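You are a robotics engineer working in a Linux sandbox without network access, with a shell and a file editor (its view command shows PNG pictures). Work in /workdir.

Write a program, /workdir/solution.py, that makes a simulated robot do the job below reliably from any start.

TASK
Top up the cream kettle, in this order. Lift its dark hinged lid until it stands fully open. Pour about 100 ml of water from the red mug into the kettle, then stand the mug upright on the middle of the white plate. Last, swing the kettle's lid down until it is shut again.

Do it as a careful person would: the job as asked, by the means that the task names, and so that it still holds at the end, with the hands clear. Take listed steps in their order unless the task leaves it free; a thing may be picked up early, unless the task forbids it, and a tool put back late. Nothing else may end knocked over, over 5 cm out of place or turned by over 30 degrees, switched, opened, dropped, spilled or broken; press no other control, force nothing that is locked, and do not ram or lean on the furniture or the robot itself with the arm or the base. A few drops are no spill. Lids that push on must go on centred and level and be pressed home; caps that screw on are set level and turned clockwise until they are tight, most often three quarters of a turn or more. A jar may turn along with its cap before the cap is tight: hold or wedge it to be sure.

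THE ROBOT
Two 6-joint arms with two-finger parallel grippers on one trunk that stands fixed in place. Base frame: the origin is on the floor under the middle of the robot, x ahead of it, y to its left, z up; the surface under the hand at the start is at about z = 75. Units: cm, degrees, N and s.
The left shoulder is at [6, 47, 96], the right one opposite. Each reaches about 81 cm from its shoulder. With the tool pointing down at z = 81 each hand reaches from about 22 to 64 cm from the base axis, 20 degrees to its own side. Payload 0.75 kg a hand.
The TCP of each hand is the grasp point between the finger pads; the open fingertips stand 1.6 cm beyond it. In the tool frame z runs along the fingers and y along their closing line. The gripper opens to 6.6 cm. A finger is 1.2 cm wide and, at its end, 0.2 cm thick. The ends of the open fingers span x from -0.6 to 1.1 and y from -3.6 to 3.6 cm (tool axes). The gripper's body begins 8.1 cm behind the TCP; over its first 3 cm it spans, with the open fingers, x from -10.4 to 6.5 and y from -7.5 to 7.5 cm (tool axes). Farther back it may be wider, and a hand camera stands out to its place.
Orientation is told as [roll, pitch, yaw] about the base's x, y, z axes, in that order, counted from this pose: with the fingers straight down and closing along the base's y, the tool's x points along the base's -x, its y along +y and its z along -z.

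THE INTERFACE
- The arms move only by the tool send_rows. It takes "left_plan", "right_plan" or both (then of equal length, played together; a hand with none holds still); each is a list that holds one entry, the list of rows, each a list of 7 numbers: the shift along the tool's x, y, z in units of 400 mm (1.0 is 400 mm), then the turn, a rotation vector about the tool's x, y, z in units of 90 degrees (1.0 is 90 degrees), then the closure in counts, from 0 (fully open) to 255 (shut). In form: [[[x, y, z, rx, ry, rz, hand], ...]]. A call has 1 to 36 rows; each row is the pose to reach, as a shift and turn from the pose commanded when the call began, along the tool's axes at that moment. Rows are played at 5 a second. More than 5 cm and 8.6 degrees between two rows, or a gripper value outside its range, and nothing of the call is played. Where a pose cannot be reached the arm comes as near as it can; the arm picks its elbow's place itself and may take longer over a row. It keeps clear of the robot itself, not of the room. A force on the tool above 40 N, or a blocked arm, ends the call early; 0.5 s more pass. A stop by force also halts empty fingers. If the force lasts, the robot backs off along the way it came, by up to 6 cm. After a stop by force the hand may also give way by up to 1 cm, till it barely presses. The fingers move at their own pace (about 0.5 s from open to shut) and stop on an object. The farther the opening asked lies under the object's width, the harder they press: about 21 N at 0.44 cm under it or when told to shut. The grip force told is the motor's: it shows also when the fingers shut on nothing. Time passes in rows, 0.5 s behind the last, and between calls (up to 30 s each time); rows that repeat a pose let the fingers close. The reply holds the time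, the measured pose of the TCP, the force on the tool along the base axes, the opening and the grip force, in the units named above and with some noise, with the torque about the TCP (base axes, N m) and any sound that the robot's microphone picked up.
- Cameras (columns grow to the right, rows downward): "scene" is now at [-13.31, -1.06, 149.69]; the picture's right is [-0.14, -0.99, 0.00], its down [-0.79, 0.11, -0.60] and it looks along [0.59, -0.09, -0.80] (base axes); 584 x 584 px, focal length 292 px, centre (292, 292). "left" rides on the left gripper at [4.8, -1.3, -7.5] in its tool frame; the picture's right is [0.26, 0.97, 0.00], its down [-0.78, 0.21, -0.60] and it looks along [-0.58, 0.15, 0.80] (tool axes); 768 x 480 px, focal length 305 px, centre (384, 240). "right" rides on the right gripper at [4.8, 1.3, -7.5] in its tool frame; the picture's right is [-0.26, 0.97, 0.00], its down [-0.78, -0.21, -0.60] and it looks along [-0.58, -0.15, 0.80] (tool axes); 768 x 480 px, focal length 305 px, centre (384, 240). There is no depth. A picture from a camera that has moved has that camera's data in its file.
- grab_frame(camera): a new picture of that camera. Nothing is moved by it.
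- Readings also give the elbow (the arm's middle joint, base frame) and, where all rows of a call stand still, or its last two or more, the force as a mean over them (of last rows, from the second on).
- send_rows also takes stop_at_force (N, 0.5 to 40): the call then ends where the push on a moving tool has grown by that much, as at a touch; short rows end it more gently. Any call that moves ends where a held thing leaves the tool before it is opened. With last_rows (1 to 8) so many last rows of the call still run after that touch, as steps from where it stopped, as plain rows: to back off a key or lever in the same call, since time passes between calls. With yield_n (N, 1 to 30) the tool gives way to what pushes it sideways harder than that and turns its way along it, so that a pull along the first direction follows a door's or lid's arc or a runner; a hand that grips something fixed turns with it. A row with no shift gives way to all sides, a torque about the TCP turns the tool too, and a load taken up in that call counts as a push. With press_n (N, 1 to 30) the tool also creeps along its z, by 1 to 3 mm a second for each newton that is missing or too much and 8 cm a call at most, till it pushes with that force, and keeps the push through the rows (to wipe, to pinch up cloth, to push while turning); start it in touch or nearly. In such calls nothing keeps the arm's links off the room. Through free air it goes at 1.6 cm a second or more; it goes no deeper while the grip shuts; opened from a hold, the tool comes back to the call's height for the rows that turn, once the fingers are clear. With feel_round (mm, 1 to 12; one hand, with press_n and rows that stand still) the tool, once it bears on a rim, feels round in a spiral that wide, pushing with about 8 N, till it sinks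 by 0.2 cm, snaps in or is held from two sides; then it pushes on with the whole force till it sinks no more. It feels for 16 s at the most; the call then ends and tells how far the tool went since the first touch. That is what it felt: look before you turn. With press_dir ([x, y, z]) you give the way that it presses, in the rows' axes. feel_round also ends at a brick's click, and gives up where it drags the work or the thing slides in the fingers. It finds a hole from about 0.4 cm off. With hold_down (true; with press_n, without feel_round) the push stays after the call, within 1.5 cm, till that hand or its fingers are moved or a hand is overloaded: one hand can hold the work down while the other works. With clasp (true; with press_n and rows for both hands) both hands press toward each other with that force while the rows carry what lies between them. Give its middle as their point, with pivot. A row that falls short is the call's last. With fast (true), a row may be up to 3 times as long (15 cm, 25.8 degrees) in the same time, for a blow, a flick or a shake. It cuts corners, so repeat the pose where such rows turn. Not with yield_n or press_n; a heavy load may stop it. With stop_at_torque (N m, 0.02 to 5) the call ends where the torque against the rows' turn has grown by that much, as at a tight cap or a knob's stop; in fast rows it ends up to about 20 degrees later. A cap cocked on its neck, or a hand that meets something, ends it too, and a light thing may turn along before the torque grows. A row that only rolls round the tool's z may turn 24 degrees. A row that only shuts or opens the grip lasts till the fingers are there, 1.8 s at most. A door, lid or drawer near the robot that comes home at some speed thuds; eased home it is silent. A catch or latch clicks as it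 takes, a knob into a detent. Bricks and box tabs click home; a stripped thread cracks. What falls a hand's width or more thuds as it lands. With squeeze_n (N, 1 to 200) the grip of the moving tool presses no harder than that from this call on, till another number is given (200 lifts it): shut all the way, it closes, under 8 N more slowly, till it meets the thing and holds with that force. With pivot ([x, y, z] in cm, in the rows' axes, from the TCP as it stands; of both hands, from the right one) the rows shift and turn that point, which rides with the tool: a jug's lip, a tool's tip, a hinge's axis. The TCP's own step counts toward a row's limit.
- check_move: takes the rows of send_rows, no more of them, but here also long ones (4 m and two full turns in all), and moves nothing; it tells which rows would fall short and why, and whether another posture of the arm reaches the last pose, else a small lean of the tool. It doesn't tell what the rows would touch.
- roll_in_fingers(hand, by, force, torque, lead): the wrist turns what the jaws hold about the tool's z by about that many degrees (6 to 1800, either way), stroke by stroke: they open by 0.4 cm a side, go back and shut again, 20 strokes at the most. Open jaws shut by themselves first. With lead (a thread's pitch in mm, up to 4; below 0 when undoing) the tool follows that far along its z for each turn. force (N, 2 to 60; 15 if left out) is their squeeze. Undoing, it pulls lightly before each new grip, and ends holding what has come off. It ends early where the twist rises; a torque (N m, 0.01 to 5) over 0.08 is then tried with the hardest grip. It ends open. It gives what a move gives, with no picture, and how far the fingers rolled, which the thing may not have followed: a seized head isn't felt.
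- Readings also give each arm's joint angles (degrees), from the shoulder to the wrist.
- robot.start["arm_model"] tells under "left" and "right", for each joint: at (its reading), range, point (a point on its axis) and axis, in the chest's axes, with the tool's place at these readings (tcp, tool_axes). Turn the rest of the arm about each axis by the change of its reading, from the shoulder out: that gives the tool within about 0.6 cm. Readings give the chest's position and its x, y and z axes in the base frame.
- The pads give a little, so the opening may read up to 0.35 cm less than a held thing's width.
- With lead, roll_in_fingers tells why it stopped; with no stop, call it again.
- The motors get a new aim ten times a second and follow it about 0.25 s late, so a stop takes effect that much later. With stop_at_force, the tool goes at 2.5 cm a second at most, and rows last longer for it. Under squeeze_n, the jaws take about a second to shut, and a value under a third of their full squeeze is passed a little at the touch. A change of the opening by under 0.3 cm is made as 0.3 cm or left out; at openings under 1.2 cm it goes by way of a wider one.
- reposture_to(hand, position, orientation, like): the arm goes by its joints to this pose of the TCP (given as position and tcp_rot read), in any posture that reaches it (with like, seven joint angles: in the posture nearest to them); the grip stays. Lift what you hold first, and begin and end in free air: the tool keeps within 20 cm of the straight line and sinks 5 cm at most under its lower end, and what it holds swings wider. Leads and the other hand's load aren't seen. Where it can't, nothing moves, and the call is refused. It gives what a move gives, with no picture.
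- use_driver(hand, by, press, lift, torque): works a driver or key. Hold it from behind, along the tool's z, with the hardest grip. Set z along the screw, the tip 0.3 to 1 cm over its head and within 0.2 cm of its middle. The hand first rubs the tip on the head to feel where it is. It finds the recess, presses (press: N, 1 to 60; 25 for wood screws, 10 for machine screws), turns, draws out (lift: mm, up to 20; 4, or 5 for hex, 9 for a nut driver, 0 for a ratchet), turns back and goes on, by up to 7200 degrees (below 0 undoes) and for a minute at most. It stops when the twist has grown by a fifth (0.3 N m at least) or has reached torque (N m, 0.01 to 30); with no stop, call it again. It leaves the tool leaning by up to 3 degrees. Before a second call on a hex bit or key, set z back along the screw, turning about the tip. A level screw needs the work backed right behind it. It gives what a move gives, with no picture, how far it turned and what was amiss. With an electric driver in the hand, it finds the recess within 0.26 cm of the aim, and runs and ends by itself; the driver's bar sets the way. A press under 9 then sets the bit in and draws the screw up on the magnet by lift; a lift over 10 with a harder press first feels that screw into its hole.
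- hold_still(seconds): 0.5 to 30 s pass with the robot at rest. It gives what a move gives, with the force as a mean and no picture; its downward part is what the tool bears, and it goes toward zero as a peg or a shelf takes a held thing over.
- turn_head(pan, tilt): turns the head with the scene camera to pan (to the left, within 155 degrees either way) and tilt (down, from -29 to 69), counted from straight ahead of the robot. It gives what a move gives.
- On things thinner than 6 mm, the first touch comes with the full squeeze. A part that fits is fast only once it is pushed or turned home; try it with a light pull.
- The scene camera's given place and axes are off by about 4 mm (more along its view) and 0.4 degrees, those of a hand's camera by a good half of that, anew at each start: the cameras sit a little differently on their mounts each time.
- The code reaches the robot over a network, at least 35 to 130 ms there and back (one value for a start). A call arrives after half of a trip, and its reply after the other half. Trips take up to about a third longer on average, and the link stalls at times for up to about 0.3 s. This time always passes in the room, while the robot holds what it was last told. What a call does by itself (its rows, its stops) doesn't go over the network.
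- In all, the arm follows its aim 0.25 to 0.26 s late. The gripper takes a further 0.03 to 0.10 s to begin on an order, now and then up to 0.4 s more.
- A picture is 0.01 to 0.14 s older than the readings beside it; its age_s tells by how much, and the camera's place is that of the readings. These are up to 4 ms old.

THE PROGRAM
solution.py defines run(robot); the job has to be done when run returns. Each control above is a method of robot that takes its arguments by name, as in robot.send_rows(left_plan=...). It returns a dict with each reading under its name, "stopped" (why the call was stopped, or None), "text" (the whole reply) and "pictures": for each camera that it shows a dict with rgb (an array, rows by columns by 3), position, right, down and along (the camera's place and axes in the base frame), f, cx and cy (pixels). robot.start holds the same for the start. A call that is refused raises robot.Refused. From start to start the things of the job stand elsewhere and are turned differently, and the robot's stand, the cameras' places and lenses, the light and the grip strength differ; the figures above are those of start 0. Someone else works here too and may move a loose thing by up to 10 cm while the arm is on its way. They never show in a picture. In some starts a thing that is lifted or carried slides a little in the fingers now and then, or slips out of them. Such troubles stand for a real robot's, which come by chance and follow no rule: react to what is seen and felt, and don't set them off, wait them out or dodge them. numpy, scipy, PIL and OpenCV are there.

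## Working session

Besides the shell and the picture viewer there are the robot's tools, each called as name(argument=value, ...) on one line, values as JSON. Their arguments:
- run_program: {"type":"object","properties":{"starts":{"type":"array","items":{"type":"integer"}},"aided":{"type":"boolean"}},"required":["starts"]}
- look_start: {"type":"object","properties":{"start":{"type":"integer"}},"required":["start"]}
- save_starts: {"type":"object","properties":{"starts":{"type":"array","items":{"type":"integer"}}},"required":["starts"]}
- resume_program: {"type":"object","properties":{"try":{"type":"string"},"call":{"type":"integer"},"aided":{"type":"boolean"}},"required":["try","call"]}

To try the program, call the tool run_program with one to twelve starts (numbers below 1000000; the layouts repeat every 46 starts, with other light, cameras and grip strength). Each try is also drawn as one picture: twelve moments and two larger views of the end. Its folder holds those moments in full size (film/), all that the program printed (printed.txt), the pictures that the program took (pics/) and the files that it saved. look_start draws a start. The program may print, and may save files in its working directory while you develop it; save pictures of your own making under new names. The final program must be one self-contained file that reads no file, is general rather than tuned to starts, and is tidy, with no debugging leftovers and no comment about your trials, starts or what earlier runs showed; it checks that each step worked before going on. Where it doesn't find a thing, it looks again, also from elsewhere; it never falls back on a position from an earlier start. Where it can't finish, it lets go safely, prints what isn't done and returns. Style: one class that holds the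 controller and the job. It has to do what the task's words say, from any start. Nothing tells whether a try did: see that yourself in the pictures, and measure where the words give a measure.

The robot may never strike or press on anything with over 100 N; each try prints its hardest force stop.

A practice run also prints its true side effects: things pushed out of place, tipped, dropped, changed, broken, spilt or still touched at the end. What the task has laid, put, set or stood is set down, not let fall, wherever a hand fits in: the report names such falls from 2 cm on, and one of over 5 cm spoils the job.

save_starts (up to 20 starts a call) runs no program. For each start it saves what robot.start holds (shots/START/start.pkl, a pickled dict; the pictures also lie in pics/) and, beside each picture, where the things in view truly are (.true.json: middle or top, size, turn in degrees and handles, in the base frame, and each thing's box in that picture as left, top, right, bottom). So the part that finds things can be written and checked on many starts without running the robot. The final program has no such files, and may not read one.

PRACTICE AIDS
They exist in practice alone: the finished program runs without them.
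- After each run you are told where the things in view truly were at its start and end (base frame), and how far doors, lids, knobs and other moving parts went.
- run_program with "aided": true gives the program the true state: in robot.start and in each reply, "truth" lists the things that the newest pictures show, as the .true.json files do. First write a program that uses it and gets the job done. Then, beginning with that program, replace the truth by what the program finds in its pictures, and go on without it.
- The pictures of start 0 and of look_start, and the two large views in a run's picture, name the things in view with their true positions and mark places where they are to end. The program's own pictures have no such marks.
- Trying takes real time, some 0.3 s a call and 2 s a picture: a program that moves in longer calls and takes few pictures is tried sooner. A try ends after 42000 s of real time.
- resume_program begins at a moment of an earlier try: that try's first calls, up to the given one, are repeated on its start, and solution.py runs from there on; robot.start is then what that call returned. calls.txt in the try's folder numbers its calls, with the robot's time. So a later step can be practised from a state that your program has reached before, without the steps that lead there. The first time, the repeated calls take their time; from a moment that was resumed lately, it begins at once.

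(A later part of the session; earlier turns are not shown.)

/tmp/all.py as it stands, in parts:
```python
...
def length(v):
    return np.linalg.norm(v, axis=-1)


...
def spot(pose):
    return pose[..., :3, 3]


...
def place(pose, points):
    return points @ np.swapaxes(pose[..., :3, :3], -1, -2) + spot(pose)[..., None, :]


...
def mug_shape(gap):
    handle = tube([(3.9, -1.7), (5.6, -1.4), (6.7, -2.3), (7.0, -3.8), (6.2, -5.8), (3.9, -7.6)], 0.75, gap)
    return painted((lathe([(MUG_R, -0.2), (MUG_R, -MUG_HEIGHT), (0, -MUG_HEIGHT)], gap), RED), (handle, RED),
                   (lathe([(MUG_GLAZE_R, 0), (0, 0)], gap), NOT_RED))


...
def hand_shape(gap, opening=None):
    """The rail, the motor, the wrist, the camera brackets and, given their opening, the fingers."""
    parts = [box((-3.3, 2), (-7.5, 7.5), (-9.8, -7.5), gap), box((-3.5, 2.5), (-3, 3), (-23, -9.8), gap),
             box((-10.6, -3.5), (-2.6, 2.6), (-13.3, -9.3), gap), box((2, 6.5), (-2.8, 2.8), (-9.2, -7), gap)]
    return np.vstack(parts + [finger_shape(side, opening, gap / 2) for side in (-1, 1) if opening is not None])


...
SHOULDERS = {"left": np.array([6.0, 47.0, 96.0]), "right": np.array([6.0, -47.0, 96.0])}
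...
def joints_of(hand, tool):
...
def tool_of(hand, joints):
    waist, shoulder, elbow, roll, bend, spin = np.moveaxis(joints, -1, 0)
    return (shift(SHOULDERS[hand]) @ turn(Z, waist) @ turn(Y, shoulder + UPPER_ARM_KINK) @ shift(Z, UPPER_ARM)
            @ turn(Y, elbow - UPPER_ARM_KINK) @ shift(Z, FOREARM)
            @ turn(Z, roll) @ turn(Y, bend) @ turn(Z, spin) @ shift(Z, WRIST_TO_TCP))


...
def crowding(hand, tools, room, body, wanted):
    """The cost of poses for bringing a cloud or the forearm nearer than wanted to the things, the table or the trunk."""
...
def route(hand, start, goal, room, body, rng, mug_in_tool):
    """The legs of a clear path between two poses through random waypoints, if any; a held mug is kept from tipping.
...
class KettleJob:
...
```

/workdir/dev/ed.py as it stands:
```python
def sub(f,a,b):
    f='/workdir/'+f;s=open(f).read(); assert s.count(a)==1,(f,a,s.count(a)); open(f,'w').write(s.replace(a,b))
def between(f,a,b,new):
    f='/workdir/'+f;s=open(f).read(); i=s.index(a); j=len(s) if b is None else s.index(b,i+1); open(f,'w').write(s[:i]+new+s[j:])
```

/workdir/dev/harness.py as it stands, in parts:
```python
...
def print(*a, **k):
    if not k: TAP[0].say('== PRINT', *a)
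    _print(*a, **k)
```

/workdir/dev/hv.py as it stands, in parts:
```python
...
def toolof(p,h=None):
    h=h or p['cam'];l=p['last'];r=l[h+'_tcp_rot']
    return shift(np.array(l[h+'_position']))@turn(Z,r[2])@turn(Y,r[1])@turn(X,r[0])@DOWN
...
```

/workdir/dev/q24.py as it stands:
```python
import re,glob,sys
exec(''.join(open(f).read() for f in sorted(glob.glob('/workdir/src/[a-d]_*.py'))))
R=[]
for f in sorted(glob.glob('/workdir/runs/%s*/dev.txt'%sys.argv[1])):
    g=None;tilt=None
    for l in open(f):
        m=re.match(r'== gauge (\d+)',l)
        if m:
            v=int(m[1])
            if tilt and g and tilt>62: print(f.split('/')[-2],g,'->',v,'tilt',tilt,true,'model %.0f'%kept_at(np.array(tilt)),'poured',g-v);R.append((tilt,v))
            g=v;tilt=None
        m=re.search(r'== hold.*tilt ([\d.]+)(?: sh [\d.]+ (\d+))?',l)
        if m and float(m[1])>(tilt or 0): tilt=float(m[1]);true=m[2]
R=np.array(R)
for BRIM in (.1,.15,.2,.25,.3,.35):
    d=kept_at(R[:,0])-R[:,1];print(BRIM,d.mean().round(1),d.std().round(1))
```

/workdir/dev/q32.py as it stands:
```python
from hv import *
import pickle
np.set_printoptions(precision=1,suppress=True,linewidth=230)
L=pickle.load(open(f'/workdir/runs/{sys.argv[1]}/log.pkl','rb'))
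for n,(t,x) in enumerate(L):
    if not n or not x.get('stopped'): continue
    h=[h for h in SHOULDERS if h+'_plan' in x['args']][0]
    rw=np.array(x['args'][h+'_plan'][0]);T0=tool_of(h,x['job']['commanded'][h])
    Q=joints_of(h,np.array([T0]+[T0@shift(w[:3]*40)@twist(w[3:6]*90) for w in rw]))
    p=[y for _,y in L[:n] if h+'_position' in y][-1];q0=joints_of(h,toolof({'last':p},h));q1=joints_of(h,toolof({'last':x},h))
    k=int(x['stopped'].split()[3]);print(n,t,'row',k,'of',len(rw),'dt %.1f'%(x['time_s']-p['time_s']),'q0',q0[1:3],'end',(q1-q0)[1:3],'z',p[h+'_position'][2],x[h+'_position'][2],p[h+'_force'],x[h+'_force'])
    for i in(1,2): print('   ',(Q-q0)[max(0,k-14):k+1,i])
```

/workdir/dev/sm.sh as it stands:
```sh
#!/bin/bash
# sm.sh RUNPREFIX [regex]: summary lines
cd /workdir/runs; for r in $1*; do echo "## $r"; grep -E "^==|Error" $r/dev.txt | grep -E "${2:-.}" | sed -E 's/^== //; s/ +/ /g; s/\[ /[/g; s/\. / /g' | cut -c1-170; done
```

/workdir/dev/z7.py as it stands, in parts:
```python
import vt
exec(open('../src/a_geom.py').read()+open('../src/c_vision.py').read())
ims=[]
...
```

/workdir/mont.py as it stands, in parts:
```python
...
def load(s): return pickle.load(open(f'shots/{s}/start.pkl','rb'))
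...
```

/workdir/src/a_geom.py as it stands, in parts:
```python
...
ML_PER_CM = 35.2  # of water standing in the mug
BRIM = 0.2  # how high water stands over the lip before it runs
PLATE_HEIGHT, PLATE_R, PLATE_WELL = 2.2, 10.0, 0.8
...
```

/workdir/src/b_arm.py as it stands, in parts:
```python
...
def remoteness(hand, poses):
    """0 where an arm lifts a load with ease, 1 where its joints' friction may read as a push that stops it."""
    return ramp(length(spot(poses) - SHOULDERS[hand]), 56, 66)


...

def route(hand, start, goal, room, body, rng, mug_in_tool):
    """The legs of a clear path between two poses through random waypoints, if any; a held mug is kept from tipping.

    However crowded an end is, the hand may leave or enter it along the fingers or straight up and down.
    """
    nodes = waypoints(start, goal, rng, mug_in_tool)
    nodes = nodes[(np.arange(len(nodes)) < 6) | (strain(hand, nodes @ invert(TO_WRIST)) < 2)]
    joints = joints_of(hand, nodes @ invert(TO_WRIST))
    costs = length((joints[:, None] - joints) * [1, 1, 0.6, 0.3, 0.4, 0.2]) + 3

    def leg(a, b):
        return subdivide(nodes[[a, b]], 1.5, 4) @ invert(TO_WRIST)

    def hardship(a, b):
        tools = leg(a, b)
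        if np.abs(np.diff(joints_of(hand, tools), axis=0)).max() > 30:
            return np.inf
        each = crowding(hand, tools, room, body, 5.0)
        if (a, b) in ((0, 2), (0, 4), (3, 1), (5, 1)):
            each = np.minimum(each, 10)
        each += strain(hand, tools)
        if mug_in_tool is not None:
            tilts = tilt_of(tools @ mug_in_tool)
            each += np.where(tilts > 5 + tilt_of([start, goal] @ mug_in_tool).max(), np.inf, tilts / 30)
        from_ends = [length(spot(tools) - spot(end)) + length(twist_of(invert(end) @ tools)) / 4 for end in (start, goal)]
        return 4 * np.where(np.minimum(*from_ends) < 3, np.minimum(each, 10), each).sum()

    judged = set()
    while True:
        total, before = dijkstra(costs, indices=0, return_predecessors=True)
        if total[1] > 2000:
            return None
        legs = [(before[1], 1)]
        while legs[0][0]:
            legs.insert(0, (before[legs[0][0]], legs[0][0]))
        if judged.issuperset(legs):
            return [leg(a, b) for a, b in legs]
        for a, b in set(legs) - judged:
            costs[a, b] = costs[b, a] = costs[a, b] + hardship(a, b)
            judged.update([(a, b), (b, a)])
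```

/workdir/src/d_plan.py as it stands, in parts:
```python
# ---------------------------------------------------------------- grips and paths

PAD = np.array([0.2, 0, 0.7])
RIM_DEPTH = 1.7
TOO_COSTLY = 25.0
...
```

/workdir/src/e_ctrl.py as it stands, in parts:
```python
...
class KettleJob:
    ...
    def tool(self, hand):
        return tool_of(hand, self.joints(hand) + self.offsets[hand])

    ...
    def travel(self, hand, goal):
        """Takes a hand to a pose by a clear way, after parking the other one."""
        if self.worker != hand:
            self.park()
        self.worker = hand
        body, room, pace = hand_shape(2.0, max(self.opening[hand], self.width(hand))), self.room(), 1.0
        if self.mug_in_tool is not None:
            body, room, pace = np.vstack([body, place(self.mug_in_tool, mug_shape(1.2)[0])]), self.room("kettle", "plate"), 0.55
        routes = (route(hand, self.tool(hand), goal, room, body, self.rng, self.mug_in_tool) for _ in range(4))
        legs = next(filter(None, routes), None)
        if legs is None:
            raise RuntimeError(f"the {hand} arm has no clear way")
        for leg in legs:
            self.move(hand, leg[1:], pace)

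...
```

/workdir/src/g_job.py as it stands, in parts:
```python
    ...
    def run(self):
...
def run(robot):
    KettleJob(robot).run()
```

```bash
cd /workdir/dev; ./sm.sh 041_start61 'hold|PRINT|gauge|plan (pour|carry)'; grep -nE "pick_up|bring_over|tip>|set_down|put_back|hold|PRINT" ../runs/041_start61/dev.txt | grep -vE "PIC|reach>" | sed -E 's/\| lid.* M /M /; s/ +/ /g' | cut -c1-150
```

```text
## 041_start61
plan pour 4.1 0 right
gauge 145 [4.84 4.62 4.74 4.84]
plan pour 2.0
hold -0.9 [-24 0.8] w 0.55 tilt 3.4 sh 0.82 4 err [0.1 0.8 -0.5]
plan pour 1.2 [90 270 3.5 6 ]
hold 1.4 [-30.6 4.2] w 0.37 tilt 28.5 sh 0.83 28 err [-0.2 1 0.1]
plan pour 0.7 [90 240 3.5 6 ]
hold 1.4 [-30.7 3.7] w 0.37 tilt 28.9 sh 0.87 28 err [-0.1 1.3 0 ]
hold 1.4 [-32.4 0 ] w 0.37 tilt 43.2 sh 0.90 42 err [-0.4 1.3 0.1]
PRINT trouble: the mug has slid to the fingertips
hold 1.5 [-30.6 18.6] w 0.44 tilt 19.4 sh 0.93 19 err [-0.4 -0.7 0.2]
PRINT trouble: the right arm was stopped: stopped in row 14 (right hand): the held thing left the tool; the commanded pose is now the measured one
plan pour 3.9 0 right
gauge 137 [5.06 4.68 4.96 5.1 ]
plan pour 2.0
hold -1.2 [-28.2 1 ] w 0.67 tilt 1.2 sh 0.86 2 err [-0.1 1 -0.1]
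plan pour 1.1 [90 150 3.5 6 ]
hold -1.4 [-26.2 1.3] w 0.67 tilt 31.9 sh 0.87 31 err [-0.9 1.9 -0.2]
plan pour 0.7 [90 150 3.5 6 ]
hold -1.4 [-26.3 1.4] w 0.67 tilt 30.9 sh 0.81 30 err [-1 1.9 -0.3]
hold -1.4 [-26.5 1.3] w 0.67 tilt 48.7 sh 0.89 48 err [-1 1.7 -0.4]
hold -1.4 [-26.1 1.1] w 0.67 tilt 75.9 sh 0.91 75 err [-1.1 1.7 -0.4]
hold -1.1 [-22.5 1.1] w 0.59 tilt 4.2 sh 0.86 5 err [-0.2 0.8 -0.1]
gauge 48 [7.58 7.2 7.54 7.52]
PRINT poured about 96 ml
plan carry the mug 0.1
hold -1.6 [-1.9 0.8] w 0.37 tilt 1.3 sh 0.96 0 err [0 0.9 -0.1]
hold -1.2 [-1.1 -1.3] w 0.37 tilt 1.9 sh 0.88 1 err [0.3 1.1 -0.2]
PRINT done
142:109 pick_up>pinch>grip r t 344.4 [ 31.6 -28.3 83.7] e [ 1. -0.4 0.9] F [-1 -1 -1] w 0.55 M [30.9,-25.5,79.8] 174.0 2 
143:110 pour>pick_up>move r t 346.4 [ 31.4 -28.5 86. ] e [ 0.9 -0.7 0.4] F [ 1 0 -16] w 0.55 M [30.7,-25.8,81.8] 173.0 4 
145:== hold -0.9 [-24. 0.8] w 0.55 tilt 3.4 sh 0.82 4 err [ 0.1 0.8 -0.5]
147:112 tip>travel>move r t 355.0 [ 32.2 -14.9 105.5] e [ 1.1 -1.4 0.4] F [ -6 -14 -12] w 0.41 M [29.7,-12.3,99.3] -150.0 4 
148:113 tip>travel>move r t 359.8 [ 42.8 -1.2 108.8] e [ 0.9 -0.9 1.3] F [ -5 -11 -7] w 0.37 M [42.6,-1.3,101.2] -120.0 28 
150:== hold 1.4 [-30.6 4.2] w 0.37 tilt 28.5 sh 0.83 28 err [-0.2 1. 0.1]
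152:115 tip>travel>move r t 363.6 [ 42.4 -0.1 109.6] e [ 1.1 -1. -0. ] F [12 22 1] w 0.37 M [42.1,-0.7,102.6] -97.0 28 
154:== hold 1.4 [-30.7 3.7] w 0.37 tilt 28.9 sh 0.87 28 err [-0.1 1.3 0. ]
157:118 pour>tip>move r t 370.2 [ 40.3 6.4 111.3] e [ 0.8 -0.9 1.6] F [0 0 1] w 0.37 M [42.0,5.1,104.1] -97.0 42 
159:== hold 1.4 [-32.4 0. ] w 0.37 tilt 43.2 sh 0.90 42 err [-0.4 1.3 0.1]
160:== PRINT trouble: the mug has slid to the fingertips
161:120 come_clear>put_back>move r t 374.4 [ 42.5 0.1 109.4] e [ 1.1 -1. -0.2] F [12 24 2] w 0.37 M [42.5,-0.9,102.4] -95.0 30 
162:121 bring_over>travel>move r t 381.4 [ 41.6 -11.4 105.6] e [ 0.8 -1.4 0.1] F [12 18 -1] w 0.41 M [39.4,-10.5,98.6] -142.0 17 
163:122 bring_over>travel>move r t 388.5 [ 30.6 -27.7 90.2] e [ 1. -0.8 0.4] F [-1 -1 -1] w 0.44 M [29.7,-26.1,82.5] 148.0 19 
165:== hold 1.5 [-30.6 18.6] w 0.44 tilt 19.4 sh 0.93 19 err [-0.4 -0.7 0.2]
166:124 set_down>settle>move r t 393.6 [ 30.3 -26.7 89.1] e [ 1.9 -1.5 2. ] F [ 0 -1 1] w 0.0 M [27.7,-27.4,79.7] 141.0 0 {'stopped': 'stopped in row 
167:== PRINT trouble: the right arm was stopped: stopped in row 14 (right hand): the held thing left the tool; the commanded pose is now the measured 
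208:155 pick_up>pinch>grip r t 508.7 [ 29.5 -25.3 83. ] e [ 0.2 -1.6 0.1] F [ 0 -2 -1] w 0.7 M [27.9,-27.0,79.8] 143.0 1 
209:156 pour>pick_up>move r t 510.6 [ 29.5 -25.5 85.3] e [ 0.2 -2. -0.4] F [ 1 1 -13] w 0.67 M [27.8,-27.1,82.0] 145.0 2 
211:== hold -1.2 [-28.2 1. ] w 0.67 tilt 1.2 sh 0.86 2 err [-0.1 1. -0.1]
213:158 tip>travel>move r t 518.1 [ 29.7 -19.6 96.3] e [ 0.4 -1.9 -0.7] F [ 1 0 -13] w 0.67 M [26.9,-20.2,93.6] 111.0 1 
214:159 tip>travel>move r t 523.2 [ 37.1 -13.2 98.1] e [-7.9 -1.8 -2.4] F [-11 -12 -6] w 0.67 M [34.3,-11.9,95.5] 65.0 1 
215:160 tip>travel>move r t 528.4 [ 45.4 -12.8 100.5] e [ 0.4 -1.4 -0.1] F [-11 -10 -7] w 0.67 M [44.0,-10.2,97.5] 18.0 2 
216:161 tip>travel>move r t 532.1 [ 44.2 1.3 107.3] e [ 0.9 -1. 0.6] F [-10 -21 -11] w 0.67 M [44.6,3.2,103.4] 27.0 31 
218:== hold -1.4 [-26.2 1.3] w 0.67 tilt 31.9 sh 0.87 31 err [-0.9 1.9 -0.2]
220:163 tip>travel>move r t 533.9 [ 44.2 0.9 107. ] e [ 1. -1. 0.6] F [-10 -21 -10] w 0.67 M [44.8,2.9,103.1] 19.0 30 
222:== hold -1.4 [-26.3 1.4] w 0.67 tilt 30.9 sh 0.81 30 err [-1. 1.9 -0.3]
225:166 pour>tip>move r t 541.7 [ 42.5 6.4 108. ] e [ 0.6 -0.6 1.3] F [-1 -3 1] w 0.67 M [44.8,8.1,104.3] 17.0 48 
227:== hold -1.4 [-26.5 1.3] w 0.67 tilt 48.7 sh 0.89 48 err [-1. 1.7 -0.4]
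228:168 tip>settle>move r t 547.9 [ 42.8 7. 107.5] e [ 0.7 -0.4 0.6] F [ -5 -12 -10] w 0.67 M [44.8,8.5,103.6] 29.0 48 
229:169 pour>tip>move r t 553.3 [ 39.2 7.8 106.2] e [-0.3 0.3 1.7] F [3 2 3] w 0.67 M [43.4,8.6,103.1] 55.0 75 
232:== hold -1.4 [-26.1 1.1] w 0.67 tilt 75.9 sh 0.91 75 err [-1.1 1.7 -0.4]
233:172 pour>put_back>move r t 567.5 [ 44.3 1. 106.1] e [ 1. -1.1 -0.4] F [10 20 -3] w 0.67 M [44.8,2.8,102.2] 23.0 30 
234:173 bring_over>travel>move r t 571.2 [ 45.5 -2.3 106.6] e [ 0.8 -1. 0.2] F [11 21 0] w 0.67 M [45.9,-0.5,102.7] 23.0 29 
235:174 bring_over>travel>move r t 574.9 [ 44. -7.9 100.9] e [ 0.9 -1.6 0.4] F [-2 -1 -1] w 0.67 M [42.7,-5.2,97.8] 11.0 1 
236:175 bring_over>travel>move r t 581.6 [ 35. -12.3 93. ] e [ 5.4 11.6 5.8] F [14 13 -5] w 0.67 M [32.1,-11.5,90.4] 75.0 1 
237:176 bring_over>travel>move r t 588.1 [ 29.7 -26. 86.7] e [ 0.2 -2. -0.5] F [-2 0 0] w 0.59 M [27.4,-27.4,83.4] 135.0 5 
239:== hold -1.1 [-22.5 1.1] w 0.59 tilt 4.2 sh 0.86 5 err [-0.2 0.8 -0.1]
240:178 set_down>settle>move r t 589.8 [ 29.8 -25.7 84.2] e [ 0.3 -1.9 -0.4] F [4 1 1] w 0.59 M [27.8,-27.3,80.8] 137.0 1 
241:179 put_back>set_down>move r t 591.7 [ 29.6 -25.3 83.2] e [ 0.2 -1.4 0.5] F [ 1 1 22] w 0.59 M [27.6,-26.9,79.9] 135.0 3 
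242:180 set_down>let_go>grip r t 594.4 [ 29.5 -25.6 82.3] e [ 0. -1.7 -0.4] F [4 2 4] w 3.18 M [27.6,-26.9,79.7] 136.0 0 
243:181 set_down>let_go>move r t 596.6 [ 29.7 -25.8 88.7] e [ 0.5 -1.9 -0.2] F [ 0 -1 -9] w 3.18 M [27.6,-26.9,79.7] 136.0 0 
262:== PRINT poured about 96 ml
279:207 pick_up>pinch>grip r t 658.8 [ 31.7 -25.6 83. ] e [ 0.3 -1.3 0.1] F [ 8 6 -1] w 0.37 M [27.6,-26.7,79.8] 135.0 0 
280:208 carry>pick_up>move r t 660.7 [ 31.6 -25.9 85.2] e [ 0.4 -1.6 -0.2] F [ -1 0 -14] w 0.37 M [27.4,-26.9,82.1] 133.0 0 
282:== hold -1.6 [-1.9 0.8] w 0.37 tilt 1.3 sh 0.96 0 err [ 0. 0.9 -0.1]
283:210 bring_over>travel>move r t 665.7 [ 34.3 -25.8 94.7] e [ 0.6 -1.7 0. ] F [ 0 1 -13] w 0.37 M [29.7,-25.4,91.7] 115.0 2 
284:211 bring_over>travel>move r t 669.8 [ 33.1 -41.6 87.9] e [-0.1 -1.6 0.2] F [5 2 0] w 0.37 M [29.2,-42.3,84.7] 130.0 1 
286:== hold -1.2 [-1.1 -1.3] w 0.37 tilt 1.9 sh 0.88 1 err [ 0.3 1.1 -0.2]
289:214 set_down>settle>move r t 672.2 [ 32.6 -41.1 84.9] e [-0.4 -1.5 -0.4] F [ 2 -1 5] w 0.37 M [29.0,-42.4,81.6] 138.0 2 
290:215 set_down>settle>move r t 673.4 [ 32.7 -41. 85. ] e [-0.3 -1.3 -0.3] F [13 2 -9] w 0.37 M [29.1,-42.3,81.6] 138.0 2 
291:216 set_down>settle>move r t 674.3 [ 32.6 -41.2 85.3] e [-0.4 -1.5 0. ] F [ 3 2 -12] w 0.37 M [29.0,-42.4,81.9] 138.0 2 
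292:217 carry>set_down>move r t 676.7 [ 32.8 -40.8 83.5] e [-0.2 -1.1 0.2] F [ 1 2 16] w 0.41 M [29.2,-42.1,80.3] 138.0 1 
293:218 set_down>let_go>grip r t 679.4 [ 32.6 -40.8 83.2] e [-0.4 -1.1 -0.1] F [0 0 5] w 3.18 M [29.1,-42.1,80.2] 138.0 0 
294:219 set_down>let_go>move r t 681.6 [ 32.8 -41.2 89.7] e [-0.1 -1.7 -0. ] F [ 0 2 -10] w 3.18 M [29.1,-42.1,80.2] 138.0 0 
345:== PRINT done
```

```bash
cd /workdir/runs; for r in 0[12]*_start* 031* 037* 041*; do [ -f $r/dev.txt ] && echo "$r $(grep -E '^== hold|left the tool' $r/dev.txt | grep -v PRINT | awk '/^== hold/{printf "%s ", $3} /left the tool/{printf "OUT(%s) ", $1}')"; done | awk 'NF>1' | cut -c1-170 | tail -48; cd ../dev; ./sm.sh 041 CAL | paste - - - | cut -c1-220
```

```text
011_start13 OUT(94) OUT(RuntimeError:) 
012_start20 OUT(121) OUT(RuntimeError:) 
015_start4 OUT(33) OUT(RuntimeError:) 
019_start0 -1.6 -1.8 -1.9 -2.0 -2.0 -1.5 -1.5 
019_start28 -2.0 OUT(87) -1.6 -1.6 -1.6 -1.4 -1.4 -1.6 -1.6 
020_start9 -1.8 -1.8 -1.9 -1.9 -1.8 
021_start11 -1.7 -1.8 -1.7 -1.8 
021_start13 -1.7 -1.6 -1.6 -1.6 -1.7 
021_start20 -1.5 -1.4 -1.4 -1.4 -1.4 
021_start34 -2.0 -1.9 -1.8 -1.8 -1.7 
022_start2 -1.9 -2.0 -2.1 -1.9 -1.8 -1.9 -2.1 -2.1 -2.1 -2.0 -1.7 -1.7 
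022_start21 OUT(78) -1.5 -1.5 -1.6 -1.6 -1.7 -1.8 -1.7 -1.6 -1.5 
022_start3 -1.5 -1.5 -1.6 -1.5 -1.6 -1.6 -1.5 -1.6 -1.6 
022_start31 -1.6 -1.3 -1.7 -1.7 -1.7 -1.6 -1.6 -1.5 -1.5 OUT(205) 
022_start35 -1.6 -1.6 -1.6 -1.4 -1.4 -1.5 -1.4 -1.6 -1.5 
022_start7 -1.6 -1.5 -1.9 -1.5 -1.5 -1.8 -1.7 -1.7 -1.7 
027_start10 OUT(143) -1.1 -1.2 -1.2 -1.2 -1.4 -2.0 -2.0 
027_start34 -1.9 -1.9 -1.9 -2.1 -2.2 -1.9 -2.3 -2.4 -1.9 -1.9 -2.0 -1.9 
027_start48 -2.6 -2.7 -2.7 -2.5 -2.7 -1.7 -1.6 
027_start49 -1.7 -1.7 -1.4 -1.3 -1.5 -1.4 -1.3 -1.7 -1.6 
027_start67 -2.1 -1.9 -2.4 -2.4 -2.3 -2.3 -1.7 -1.6 -1.6 -1.4 -1.8 -1.7 -1.7 -1.7 -1.8 -1.5 -1.5 -1.6 
027_start77 -1.8 -1.9 -2.2 -2.2 -2.2 -2.1 -2.1 -1.4 -1.5 -1.5 -1.5 -0.8 -1.2 -0.9 
031_start25 -1.4 -1.3 -1.3 -1.3 -1.2 -1.8 -1.7 -1.7 -1.7 -1.7 -1.6 OUT(175) -1.1 OUT(212) -1.6 -1.7 -1.6 -1.7 -1.6 -1.2 -0.6 
031_start29 -1.7 -1.7 -1.7 -1.7 -1.6 -1.4 -1.3 
031_start48 -1.5 -1.5 -1.5 -1.5 -1.3 -2.2 -2.3 -1.8 -1.9 -1.9 
031_start56 OUT(54) OUT(92) OUT(130) -1.9 -2.0 -1.4 -1.2 -1.2 -1.2 -1.2 -0.7 -1.5 -1.6 
031_start67 -1.6 -1.6 -1.8 -1.7 -1.7 -1.6 -1.5 -1.7 -1.3 
031_start80 OUT(51) OUT(89) -1.6 -1.2 -1.4 -0.9 0.2 -1.7 -1.8 
037_start46 -1.9 -2.0 -1.9 -1.9 -1.9 -1.8 -1.8 
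037_start47 -1.5 -1.2 -0.6 -0.6 -0.6 -1.7 -1.7 
037_start50 -1.9 -2.0 -1.6 -1.5 -1.4 -1.4 -1.0 -2.1 -1.3 
037_start52 -1.5 -1.6 -1.6 -1.7 -1.5 -1.5 -1.5 
037_start54 -1.7 -1.8 -1.2 -1.2 -1.2 -1.3 -1.1 -1.7 -0.8 
037_start58 -1.7 -1.7 -1.8 -1.9 -1.1 -1.1 -1.8 -1.8 -1.6 -1.6 
037_start60 -1.6 -1.6 -1.6 -1.6 -1.5 -1.6 -1.6 
037_start62 -1.6 -1.6 -1.5 -1.5 -1.5 -1.6 -1.6 -1.5 -1.5 -1.6 -1.6 -1.5 
037_start68 -1.6 -1.6 -1.6 -1.6 -1.6 -1.3 -1.3 
037_start70 -1.3 -1.3 -1.3 -1.3 0.0 -1.7 -1.5 
041_start51 -1.7 -1.5 -1.6 -1.6 -1.5 -0.9 -1.5 -1.6 
041_start58 -1.7 -1.7 -1.7 -1.3 -1.4 -1.3 -1.2 -1.3 -1.4 -1.9 -1.3 
041_start61 -0.9 1.4 1.4 1.4 1.5 OUT(124) -1.2 -1.4 -1.4 -1.4 -1.4 -1.1 -1.6 -1.2 
041_start63 -1.8 -1.7 -1.7 -1.7 -1.8 -1.7 -1.7 
041_start64 -1.8 -1.8 -1.8 -2.0 -1.7 -1.7 -1.8 -1.8 -1.4 -1.7 
041_start65 -1.9 -1.8 -1.5 -1.5 -1.7 -1.8 -1.5 -1.1 -1.0 
041_start69 -1.4 -1.5 -1.5 -1.5 -1.5 -1.4 -1.4 
041_start72 -1.5 -1.5 -1.6 -1.6 -1.5 -1.5 -1.2 
## 041_start51	CAL right [0.64 0.12 -0.27 0.46 -1.08 1.69] [0.07 0.01 0.08]	CAL left [0.42 0.24 -0.12 -0.83 0.76 1.4 ] [-0.12 -0.08 -0.13]
## 041_start58	CAL right [0.16 0.06 0.26 0.63 -0.54 -0.43] [-0.24 -0.12 0.32]	CAL left [0.35 0.58 -0.16 -1.65 0.24 0.54] [-0.09 -0.06 0.13]
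## 041_start61	CAL right [0.15 0.16 -0.26 5.03 -1.09 -0.8 ] [-0.19 0.22 0.02]	CAL left [0.58 0.24 -0.18 -1.2 -0.45 -1.78] [0.5 -0.14 0.05]
## 041_start63	CAL left [0.95 0.02 -0.05 0.62 0.45 0.38] [-0.03 -0.13 -0.11]	CAL right [0.3 -0.15 0.32 -0.52 -2.21 0.58] [-0.19 -0.09 0.01]
## 041_start64	CAL right [-0.89 0.11 -0.03 -0.28 2.05 -0.12] [0.02 0.14 0.27]	CAL left [-0.74 0.39 -0.01 2.12 1.43 -0.66] [-0.16 0.1 0.18]
## 041_start65	CAL left [-0.48 0.25 -0.14 0.42 0.03 1.03] [-0.08 -0.11 0.26]	CAL right [-0.3 0.3 -0.06 2.14 0.19 -0.03] [-0.34 -0.07 0.34]
## 041_start69	CAL left [-0.5 0.05 0.23 0.93 -1.28 -0.34] [0.23 -0.03 -0.25]	CAL right [-0.39 -0.34 0.37 2.28 -1.5 -1.98] [-0.15 -0.03 0.66]
## 041_start72	CAL left [-0.57 0.3 -0.14 4.08 0.31 -0.98] [-0.21 0.09 0.04]	CAL right [-0.9 -0.19 -0.19 2.95 1.58 -1.34] [-0.29 -0.05 0.01]
```

```bash
cd /workdir/runs; for p in "019_start28 87" "022_start31 205" "031_start25 175" "031_start25 212" "011_start13 94" "012_start20 121"; do set -- $p; echo "## $1"; grep -vE "PIC|sight" $1/dev.txt | grep -B4 -A1 -E "^$2 " | sed -E 's/\| lid.* M /M /; s/ +/ /g; s/e \[[^]]*\]//' | cut -c1-170; done; grep -h "side effects" 022_start31/*.txt 031_start25/*.txt 019_start28/*.txt | head; ls 031_start25
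```

```text
## 019_start28
84 pick_up>pinch>grip l t 214.1 [37.7 6.3 82.1]  F [ 10 -11 0] w 0.42 M [41.6,7.3,79.8] 81.0 2 
85 pour>pick_up>move l t 216.4 [37.6 6.7 83.5]  F [ -1 0 -14] w 0.42 M [41.5,7.8,81.2] 82.0 1 
== hold -2.0 [-15. -2.8] w 0.42 tilt 3.2 sh 0.90 1 err [-0.2 -0.2 -0.1]
== plan pour 0.3 [ 90. 285. 3.5 0. ]
87 tip>travel>move l t 221.8 [36.6 8.9 91. ]  F [-3 4 -2] w 0.0 M [39.1,9.3,79.7] 82.0 0 {'stopped': 'stopped in row 9 (left hand): the held thing left the tool; the comm
== PRINT trouble: the left arm was stopped: stopped in row 9 (left hand): the held thing left the tool; the commanded pose is now the measured one
## 022_start31
201 reach>settle>move l t 608.0 [ 53.6 18.7 104.5]  F [22 -2 -2] w 4.6 M [39.1,-35.8,80.2] 52.0 0 
202 reach>settle>move l t 609.0 [ 53.5 18.4 104.5]  F [-11 4 -4] w 4.6 M [39.1,-35.8,80.2] 52.0 0 
203 reach>settle>move l t 610.0 [ 53.6 18.7 104. ]  F [-11 0 3] w 4.6 M [39.1,-35.8,80.2] 52.0 0 
204 swing_by_knob>pinch>grip l t 612.4 [ 53.6 18.9 103.8]  F [-12 4 1] w 1.67 M [39.1,-35.8,80.2] 52.0 0 
205 swing_lid>swing_by_knob>move l t 616.6 [ 50.2 16.7 103.7]  F [-1 0 2] w 0.0 M [39.1,-35.8,80.2] 52.0 0 {'stopped': 'stopped in row 18 (left hand): the held thing left
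== PRINT trouble: the left arm was stopped: stopped in row 18 (left hand): the held thing left the tool; the commanded pose is now the measured one
## 031_start25
172 pick_up>pinch>grip l t 482.8 [50.1 2.2 83.2]  F [-8 8 6] w 0.53 M [48.3,-1.4,79.9] -159.0 3 
173 pour>pick_up>move l t 484.8 [49.9 2.5 84.2]  F [ 1 0 -14] w 0.53 M [48.1,-1.0,80.8] -159.0 2 
== hold -1.6 [-25.3 1.6] w 0.53 tilt 1.5 sh 0.90 2 err [-0.2 -0.1 -0. ]
== plan pour 0.5 [300. 75. 3.5 0. ]
175 tip>travel>move l t 494.6 [47.2 5.7 94.3]  F [-8 11 -4] w 0.0 M [46.7,5.5,79.7] -171.0 0 {'stopped': 'stopped in row 10 (left hand): the held thing left the tool; the
== PRINT trouble: the left arm was stopped: stopped in row 10 (left hand): the held thing left the tool; the commanded pose is now the measured one
## 031_start25
209 pick_up>pinch>grip l t 589.4 [48.4 8.8 83.8]  F [ 11 -11 0] w 0.48 M [46.9,5.3,79.8] -170.0 1 
210 pour>pick_up>move l t 591.4 [48.4 8.6 86.4]  F [ 0 -1 -12] w 0.48 M [46.8,5.2,82.5] -170.0 1 
== hold -1.1 [-14.2 -1.3] w 0.48 tilt 0.7 sh 0.82 1 err [-0.1 -0. 0. ]
== plan pour 0.4 [280. 75. 3.5 0. ]
212 tip>travel>move l t 601.4 [43.9 4. 94.4]  F [0 0 0] w 0.0 M [44.6,6.7,79.7] -176.0 0 {'stopped': 'stopped in row 10 (left hand): the held thing left the tool; the com
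== PRINT trouble: the left arm was stopped: stopped in row 10 (left hand): the held thing left the tool; the commanded pose is now the measured one
## 011_start13
90 body>move r t 238.6 [29.9 -3.1 89.7]  F [-16 -21 -6] w 0.87 M [29.6,-7.9,84.2] -58.0 3 
91 body r t 241.7 [29.9 -3.1 89.7]  F [-16 -21 -6] w 0.87 M [29.6,-7.9,84.2] -58.0 3 
 hold tcp-in-mug [-1.94 3.39 -0.8 ] axis-in-tool [21.7 -8.3] tilt 0.9 share 1.04 3 err [ 0.31 -1.18 -0.16]
93 body>move r t 246.1 [29.7 -4.2 89.9]  F [14 18 -9] w 0.78 M [29.0,-7.7,83.0] -61.0 18 
94 body>move r t 250.7 [29.7 -5.4 91.5]  F [-6 -6 -2] w 0.0 M [29.1,-4.8,79.7] -63.0 0 {'stopped': 'stopped in row 18 (right hand): the held thing left the tool; the comm
Traceback (most recent call last):
## 012_start20
117 pick_up>pinch>grip r t 277.7 [30. -9.9 83.2]  F [5 5 7] w 0.56 M [34.0,-10.1,79.7] -76.0 0 
118 pick_up>pinch>grip r t 279.2 [30. -9.9 83.2]  F [4 5 7] w 0.52 M [34.0,-10.1,79.7] -76.0 0 
119 body>pick_up>move r t 281.0 [ 29.7 -10.2 84.5]  F [ -1 -1 -14] w 0.52 M [33.5,-10.5,81.0] -76.0 2 
 hold tcp-in-mug [ 1.15 -3.59 -0.8 ] axis-in-tool [-15. -0.6] tilt 2.2 share 1.00 2 err [-0.33 0.42 -0.11]
121 body>move r t 283.9 [30.7 -9.2 88.1]  F [6 9 2] w 0.0 M [32.3,-11.0,79.7] -77.0 0 {'stopped': 'stopped in row 10 (right hand): the held thing left the tool; the comma
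Traceback (most recent call last):
calls.txt
dev.txt
film
film.png
log.pkl
pics
printed.txt
rgb00.pkl
rgb01.pkl
rgb02.pkl
rgb03.pkl
solution.py
```

```bash
cd /workdir/runs; grep -E "sight kettle|sight mug" 041_start61/dev.txt | sed -E 's/ +/ /g' | sed -n '1,12p;22,34p' | cut -c1-90; echo; grep -vE "PIC|sight" 041_start65/dev.txt | grep -B7 -A3 -E "'stopped'" | sed -E 's/\| lid.* M /M /; s/ +/ /g' | cut -c1-150; cd ../dev; python3 q32.py 041_start65; python3 q24.py 041
```

```text
 sight mug [ 0.26 -0.59 -0.31] [-3.3 -1.1 -1. ] share 1.00
 sight mug [1.08 2.07 1.67] [-2.1 -3.3 -1. ] share 1.00
 sight mug [ 1.25 -1.4 0.75] [-4.3 -1.5 -1. ] share 1.01
 sight mug [-2.92 0.52 -0.6 ] [-1. 0.6 -1. ] share 1.00
 sight mug [-0.77 -0.31 -0.74] [-2.9 -0.4 -1. ] share 1.00
 sight mug [0.89 0.35 0.87] [-3.8 -2.9 -0.7] share 1.00
 sight kettle [-1.22 0.81 -0.35] [-0.1 0.5 5.6] share 0.91
 sight kettle [-1.19 1.14 -0.33] [ 0.3 -0.4 0.8] share 0.86
 sight kettle [-0.34 0.14 -0.87] [-0.2 -0.3 -3.6] share 0.83
 sight kettle [-0.34 0.35 -0.92] [-0.6 -1.4 -4.6] share 0.90
 sight kettle [ 0.48 -0.39 -0.04] [ 2.5 -2.7 -0.8] share 0.87
 sight kettle [ 0.04 -0.14 -0.3 ] [ 3.4 -4.2 -1.5] share 0.77
 sight mug [-0.19 1.02 0.07] [ 0.1 -0. 2. ] share 1.00
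 sight mug [-0.35 0.78 -0.04] [-0.1 0.4 1.9] share 0.97
 sight kettle [-1.17 0.76 -0.37] [-0.2 -0. 6.2] share 0.89
 sight mug [-0.1 1.06 0.1 ] [-0. -0.1 -3. ] share 1.00
 sight mug [-0.04 1. -0. ] [ 0. 0. -3.4] share 0.99
 sight mug [-0.08 0.95 0.02] [ 0. 0. -0.4] share 1.00
 sight mug [-0.12 1.09 0.08] [-0. -0.1 -0.4] share 1.00
 sight mug [0.09 1.21 0.09] [ 0.1 -0.2 -0.5] share 1.01
 sight mug [-0.11 1.06 0.04] [-0. -0.1 10.5] share 1.00
 sight mug [-0.01 1.09 -0.04] [0.1 0.2 0.9] share 0.76
 sight mug [-0.13 0.96 0.01] [0.1 0. 0.8] share 1.00
 sight mug [-0.1 1.1 0.1] [-0.1 -0. 0.8] share 1.00
 sight mug [-0.12 0.98 0.03] [ 0.1 0.1 -2.2] share 1.00

132 pour>tip>move l t 432.4 [ 52.4 16.6 106.3] e [0.3 0.5 0.1] F [-1 -1 4] w 0.51 M [49.7,10.9,105.7] -141.0 77 
133 pour>tip l t 437.9 [ 52.4 16.6 106.3] e [0.3 0.5 0.1] F [ 0 -1 4] w 0.51 M [49.7,10.9,105.7] -141.0 77 
== hold -1.8 [-12.6 -1.8] w 0.51 tilt 78.0 sh 0.70 77 err [-0.6 0.3 -0.2]
135 pour>put_back>move l t 444.0 [ 53. 15.5 104.8] e [-1.7 3.9 -0.9] F [ 4 0 -13] w 0.51 M [50.4,9.9,103.4] -122.0 56 
136 pour>put_back>move l t 448.6 [ 54.7 12.1 106.3] e [-0.1 0.5 0.6] F [-20 11 -10] w 0.51 M [51.5,7.3,103.5] -111.0 31 
137 bring_over>travel>move l t 482.8 [ 58. 5.3 104.2] e [0.3 0.3 0.4] F [-23 21 -11] w 0.51 M [58.0,-0.4,101.5] -75.0 31 
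138 bring_over>travel>move l t 489.2 [ 41. -14. 90.4] e [0.3 0.2 0.4] F [-13 21 -2] w 0.51 M [37.7,-18.7,87.5] -111.0 30 
139 bring_over>travel>move l t 490.9 [ 40. -12. 87.2] e [ 5.7 -9.5 0. ] F [-11 18 -2] w 0.51 M [36.4,-16.3,84.0] -112.0 24 {'stopped': 'stopped in row
== PRINT trouble: the left arm was stopped: stopped in row 6 (left hand): the force on the tool passed its limit at 40 N (the readings are from after 
140 bring_over>travel>move l t 492.7 [ 39.3 -11. 85.5] e [ 4.9 -8.5 -1.7] F [0 1 0] w 0.51 M [35.5,-15.1,82.2] -113.0 21 {'stopped': 'stopped in row 5
== PRINT trouble: the left arm was stopped: stopped in row 5 (left hand): the force on the tool passed its limit at 40 N (the readings are from after 
141 bring_over>travel>move l t 497.2 [34.6 -2.3 95.6] e [0.3 0.2 0.4] F [ 1 -3 -12] w 0.53 M [29.9,-4.5,91.8] -120.0 1 
142 bring_over>travel>move l t 499.6 [35.1 -2.5 89.2] e [ 0.8 -0. 1.9] F [ 2 -2 4] w 0.51 M [30.4,-4.8,85.4] -120.0 1 
139 bring_over>travel>move row 6 of 17 dt 1.7 q0 [50.8 49.8] end [-0.1  3.4] z 90.39 87.22 [-12.6, 21.1, -1.5] [-10.8, 18.4, -2.3]
    [-0.1 -0.9 -2.4 -3.2 -3.8 -4.5 -5.4]
    [-0.2  0.3  0.9  1.8  2.8  3.9  5. ]
140 bring_over>travel>move row 5 of 14 dt 1.8 q0 [50.7 53.2] end [-0.   2.3] z 87.22 85.48 [-10.8, 18.4, -2.3] [-0.4, 0.7, -0.4]
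    [ 0.  -1.  -2.6 -3.4 -4.2 -5.1]
    [-0.   0.3  0.8  1.6  2.5  3.6]
041_start51 149 -> 60 tilt 73.7 73 model 55 poured 89
041_start58 140 -> 46 tilt 76.8 76 model 42 poured 94
041_start61 137 -> 48 tilt 75.9 75 model 46 poured 89
041_start63 140 -> 45 tilt 76.9 76 model 42 poured 95
041_start64 132 -> 32 tilt 78.6 78 model 35 poured 100
041_start65 137 -> 40 tilt 78.0 77 model 38 poured 97
041_start69 130 -> 37 tilt 80.3 79 model 29 poured 93
041_start72 143 -> 43 tilt 75.8 76 model 46 poured 100
0.1 -6.6 3.6
0.15 -4.4 3.6
0.2 -2.2 3.6
0.25 0.1 3.6
0.3 2.5 3.6
0.35 5.0 3.6
```

```bash
cd /workdir/dev; python3 kl.py 041_start69 041_start63 | cut -c1-200; ./sm.sh 041_start6[39] "plan (sw|fr|pr)"
```

```text
## 041_start69
34 open_lid>unlatch>grip l lid 8.7 K [47.9 19.2 90. ] 0 bel [ 0.  -0.5 -0. ] 1 pad [-2.8  0.5 -2.1] w 4.78 F [  6 -10   1]  
47 ing_by_knob>pinch>grip l lid 3.5 K [47.9 19.2 90. ] 0 bel [ 0.1 -0.4 -0. ] 4 pad [ 0.1 -0.1 -0.4] w 2.13 F [-5  4  0]  
49 lid>swing_by_knob>move l lid 46.7 K [47.8 19.2 90. ] 0 bel [ 0.2 -0.4 -0. ] 4 pad [ 0.1 -0.2 -0.1] w 2.16 F [18 -4 -2]  
50 lid>swing_by_knob>move l lid 82.0 K [47.9 19.7 94. ] 0 bel [ 0.1 -0.9 -0. ] 0 pad [-0.  -0.3  0.5] w 2.16 F [ 6 -3  7]  
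194 ing_by_knob>pinch>grip l lid 77.2 K [47.7 20.1 98. ] 0 bel [-0.  -0.7  0.1] 0 pad [ 0.3 -0.4  0.5] w 2.27 F [-7  1  1]  
196 lid>swing_by_knob>move l lid 36.6 K [ 47.7  20.5 101. ] 0 bel [-0.1 -1.   0.1] -3 pad [ 0.9 -0.4  0.3] w 2.32 F [-17   6  -1]  
197 lid>swing_by_knob>move l lid 2.5 K [ 47.9  20.3 100. ] 1 bel [-0.2 -0.9  0.1] -2 pad [ 0.5 -0.5 -0.2] w 2.32 F [-17  17   0]  
213 shut_lid>move l lid -0.0 K [ 47.9  20.4 100. ] 0 bel [ 0.2 -0.4 -0.1] 2 pad [-1.5  2.3 -0.9] w 0.0 F [ 7 -4 20] click 
214 shut_lid>move l lid -0.0 K [ 47.9  20.4 100. ] 0 bel [ 0.2 -0.4 -0.1] 2 pad [-1.3  2.5  0.2] w 0.0 F [-1  2 -8]  
## 041_start63
35 open_lid>unlatch>grip l lid 6.7 K [48.  14.2 79. ] 0 bel [0.2 0.3 0.4] 0 pad [-2.8  0.6 -1.9] w 4.74 F [  8 -17   1]  
50 ing_by_knob>pinch>grip l lid 3.8 K [47.9 14.1 79. ] 0 bel [0.5 0.6 0. ] 3 pad [ 0.  -0.  -0.3] w 2.11 F [2 0 3]  
52 lid>swing_by_knob>move l lid 45.7 K [47.9 14.2 79. ] 1 bel [0.5 0.5 0. ] 3 pad [ 0.1  0.  -0. ] w 2.14 F [ 9 -5 -3]  
53 lid>swing_by_knob>move l lid 82.0 K [48.  14.4 81. ] 1 bel [0.4 0.3 0. ] 1 pad [-0.1 -0.1  0.3] w 2.11 F [ 4 -4  8]  
187 ing_by_knob>pinch>grip l lid 80.8 K [47.9 14.5 82. ] 0 bel [0.3 0.2 0.2] 3 pad [ 0.  -0.3  0.1] w 2.08 F [ 1  0 -1]  
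189 lid>swing_by_knob>move l lid 41.3 K [48.  14.6 83. ] 0 bel [0.3 0.1 0.2] 2 pad [ 0.5 -0.2 -0.1] w 2.11 F [-3  3 -3]  
190 lid>swing_by_knob>move l lid 5.4 K [47.9 14.5 83. ] 0 bel [0.4 0.2 0.2] 2 pad [ 0.3 -0.2 -0.6] w 2.11 F [-12  13   0]  
191 ng_by_knob>let_go>grip l lid 2.9 K [47.9 14.4 85. ] 0 bel [0.4 0.3 0.2] 0 pad [ 0.5 -0.1 -0.3] w 4.58 F [-14  10  -6]  
209 shut_lid>move l lid -0.0 K [47.9 14.4 85. ] 0 bel [0.4 0.6 0. ] 0 pad [-1.3  2.6 -0.9] w 0.0 F [ 3 -4 18] click 
210 shut_lid>move l lid -0.0 K [47.9 14.4 85. ] 0 bel [0.4 0.6 0. ] 0 pad [-1.2  2.8  0.2] w 0.0 F [ 0  1 -8]  
## 041_start63
plan free the lid 1.0 left
plan free the lid 1.0
plan swing the lid 0.1 left
plan swing the lid 0.0 [40 10 10.] swing_by_knob
plan swing the lid 0.1 left
plan swing the lid 0.1 [30 10 10.] swing_by_knob
plan press the lid home 0.7 left
plan press the lid home 0.7
## 041_start69
plan free the lid 0.8 left
plan free the lid 1.0
plan swing the lid 0.0 left
plan swing the lid 0.0 [30 10 10.] swing_by_knob
plan swing the lid 0.0 left
plan swing the lid 0.0 [30 10 10.] swing_by_knob
plan press the lid home 0.5 left
plan press the lid home 0.5
```

```bash
cd /workdir/runs; for r in 037* 041*; do echo -n "$r: "; grep -E "pour>tip [lr]" $r/dev.txt | sed -E 's/.*lid ([0-9.]+).*/\1/' | tr '\n' ' '; done; echo; cd ../dev; cat > q39.py <<'E'
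# replay the routes of a run: cost and time
from hv import *
import pickle,hv
src=open('/tmp/all.py').read()
def cases(run,only=None):
    L=pickle.load(open(f'/workdir/runs/{run}/log.pkl','rb'));n=1
    while n<len(L)-1:
        if not L[n][0].endswith('travel>move'): n+=1;continue
        m=n
        while m+1<len(L) and L[m+1][0]==L[n][0] and L[m+1][1]['args'].keys()==L[n][1]['args'].keys(): m+=1
        h=[h for h in SHOULDERS if h+'_plan' in L[n][1]['args']][0];J=L[n][1]['job']
        p=[y for _,y in L[:n] if h+'_position' in y][-1]
        start=tool_of(h,joints_of(h,toolof({'last':p},h))+J['offsets'][h]);goal=L[m][1]['job']['aimed'][h]
        if only is None or n in only: yield n,L[n][0],h,start,goal,J
        n=m+1
class R: start=pickle.load(open('/workdir/shots/0/start.pkl','rb'))
def setup(J):
    j=KettleJob(R);j.things=J['things'];j.lid_angle=J['lid_angle'];mit=J['mug_in_tool']
    if mit is None: return j.room(),hand_shape(2.0,6.6),None
    return j.room('kettle','plate'),np.vstack([hand_shape(2.0,.5),place(mit,mug_shape(1.2)[0])]),mit
if __name__=='__main__':
  for n,t,h,a,b,J in cases(sys.argv[1],[int(x) for x in sys.argv[2:]] or None):
    room,body,mit=setup(J);print(n,t,h,joints_of(h,a).round(),joints_of(h,b).round(),spot(a),spot(b),'crowd',crowding(h,np.array([a,b]),room,body,5.))
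    for seed in range(5):
        t0=time.time();legs=route(h,a,b,room,body,np.random.default_rng(seed),mit)
        print('  %.0fs'%(time.time()-t0),legs and [(spot(l[-1]).round().tolist(),int(length(spot(l)-SHOULDERS[h]).max())) for l in legs])
E
python3 q39.py 041_start65 137
```

```text
037_start46: 82.0 037_start47: 81.9 037_start50: 82.0 037_start52: 81.8 037_start54: 81.8 037_start58: 037_start60: 81.9 037_start62: 81.9 81.9 037_start68: 81.9 037_start70: 82.0 041_start51: 82.0 041_start58: 81.9 041_start61: 81.9 041_start63: 81.9 041_start64: 81.9 041_start65: 82.0 041_start69: 81.9 041_start72: 81.9 
137 bring_over>travel>move left [-28.  26.  64. -30.  57.  49.] [-58.  41.  64.  -7.  64.  25.] [ 54.49  11.72 106.09] [34.34 -2.49 87.22] crowd [1.55 0.04]
  10s [([51.0, 8.0, 112.0], 61), ([35.0, 2.0, 105.0], 61), ([34.0, -2.0, 87.0], 57)]
  5s [([52.0, 8.0, 111.0], 61), ([39.0, 1.0, 115.0], 61), ([34.0, -1.0, 95.0], 59), ([34.0, -2.0, 87.0], 57)]
  14s [([47.0, 4.0, 112.0], 61), ([37.0, 3.0, 102.0], 61), ([34.0, -2.0, 95.0], 57), ([34.0, -2.0, 87.0], 57)]
  12s [([49.0, 24.0, 112.0], 60), ([49.0, 30.0, 108.0], 51), ([36.0, 26.0, 114.0], 48), ([31.0, 6.0, 107.0], 48), ([34.0, -2.0, 87.0], 57)]
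  18s [([53.0, 11.0, 109.0], 61), ([39.0, -1.0, 107.0], 60), ([34.0, -1.0, 95.0], 59), ([34.0, -2.0, 87.0], 57)]
```

```bash
cd /workdir/dev; cat > _e.py <<'E'
from ed import *
sub('src/b_arm.py','def route(hand, start, goal, room, body, rng, mug_in_tool):','def route(hand, start, goal, room, body, rng, mug_in_tool, patience):')
sub('src/b_arm.py','''    However crowded an end is, the hand may leave or enter it along the fingers or straight up and down.
''','''    The path may cost at most patience more than a free, straight one. However crowded an end is, the hand may
    leave or enter it along the fingers or straight up and down.
''')
sub('src/b_arm.py','''np.inf, tilts / 30)
''','''np.inf, tilts / 30)
            each += 2 * remoteness(hand, tools @ mug_in_tool) ** 2
''')
sub('src/b_arm.py','''    judged = set()
''','''    judged, limit = set(), costs[0, 1] + patience
''')
sub('src/b_arm.py','if total[1] > 2000:','if total[1] > limit:')
sub('src/e_ctrl.py','''        routes = (route(hand, self.tool(hand), goal, room, body, self.rng, self.mug_in_tool) for _ in range(4))
''','''        routes = (route(hand, self.tool(hand), goal, room, body, self.rng, self.mug_in_tool, patience)
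                  for patience in (200, 350, 600, 1000, 2000, 2000))
''')
sub('src/a_geom.py','BRIM = 0.2 ','BRIM = 0.25 ')
sub('src/d_plan.py','RIM_DEPTH = 1.7','RIM_DEPTH = 2.1')
E
python3 _e.py; cat > q40.py <<'E'
from q39 import *
from multiprocessing import Pool
TOT=[]
s=src[src.index('def route('):src.index('# ---------------------------------------------------------------- grips')].replace('            return [leg(a, b) for a, b in legs]','            TOT.append(total[1]-limit+patience);return [leg(a, b) for a, b in legs]')
exec(s)
def one(run):
    out=[]
    for n,t,h,a,b,J in cases(run):
        room,body,mit=setup(J)
        if mit is None and 'visit' in t: continue
        t0=time.time();rng=np.random.default_rng(n)
        for k,p in enumerate((200,350,600,1000,2000,2000)):
            legs=route(h,a,b,room,body,rng,mit,p)
            if legs: break
        if mit is not None or k or TOT[-1]>120: out.append('%d%s%s %d/%d %.0fs'%(n,t[:2],'' if mit is None else '*',TOT[-1] if legs else -1,k,time.time()-t0))
    return run[4:]+' '+' | '.join(out)
with Pool(2) as p: print(*p.map(one,[f.split('/')[-1] for a in sys.argv[1:] for f in sorted(glob.glob(f'/workdir/runs/{a}*'))],1),sep='\n')
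E
OMP_NUM_THREADS=1 timeout 570 python3 q40.py 041
```

```text
start51 111ti* 146/0 2s | 115ti* 95/0 1s | 125br* 131/0 2s | 163br* 81/0 2s
start58 93br* 35/0 1s | 128ti* 275/1 12s | 139ti* 48/0 1s | 141ti* 62/0 1s | 153br* 108/0 2s | 195br* 56/0 3s
start61 112ti* 101/0 1s | 115ti* 49/0 1s | 121br* 48/0 1s | 158ti* 106/0 2s | 163ti* 34/0 0s | 173br* 92/0 2s | 210br* 59/0 2s
start63 88ti* 180/1 11s | 101br* 127/0 4s | 165br* 31/0 2s
start64 91br* 55/0 1s | 126ti* 175/0 4s | 129ti* 61/0 1s | 140br* 91/0 3s | 181br* 66/0 3s
start65 89br* 51/0 1s | 123ti* 293/2 29s | 137br* 183/0 7s | 189br* 56/0 3s
start69 90ti* 173/0 5s | 106br* 125/0 4s | 173br* 35/0 2s
start72 78ti* 121/0 4s | 92br* 63/0 3s | 157br* 22/0 2s
```

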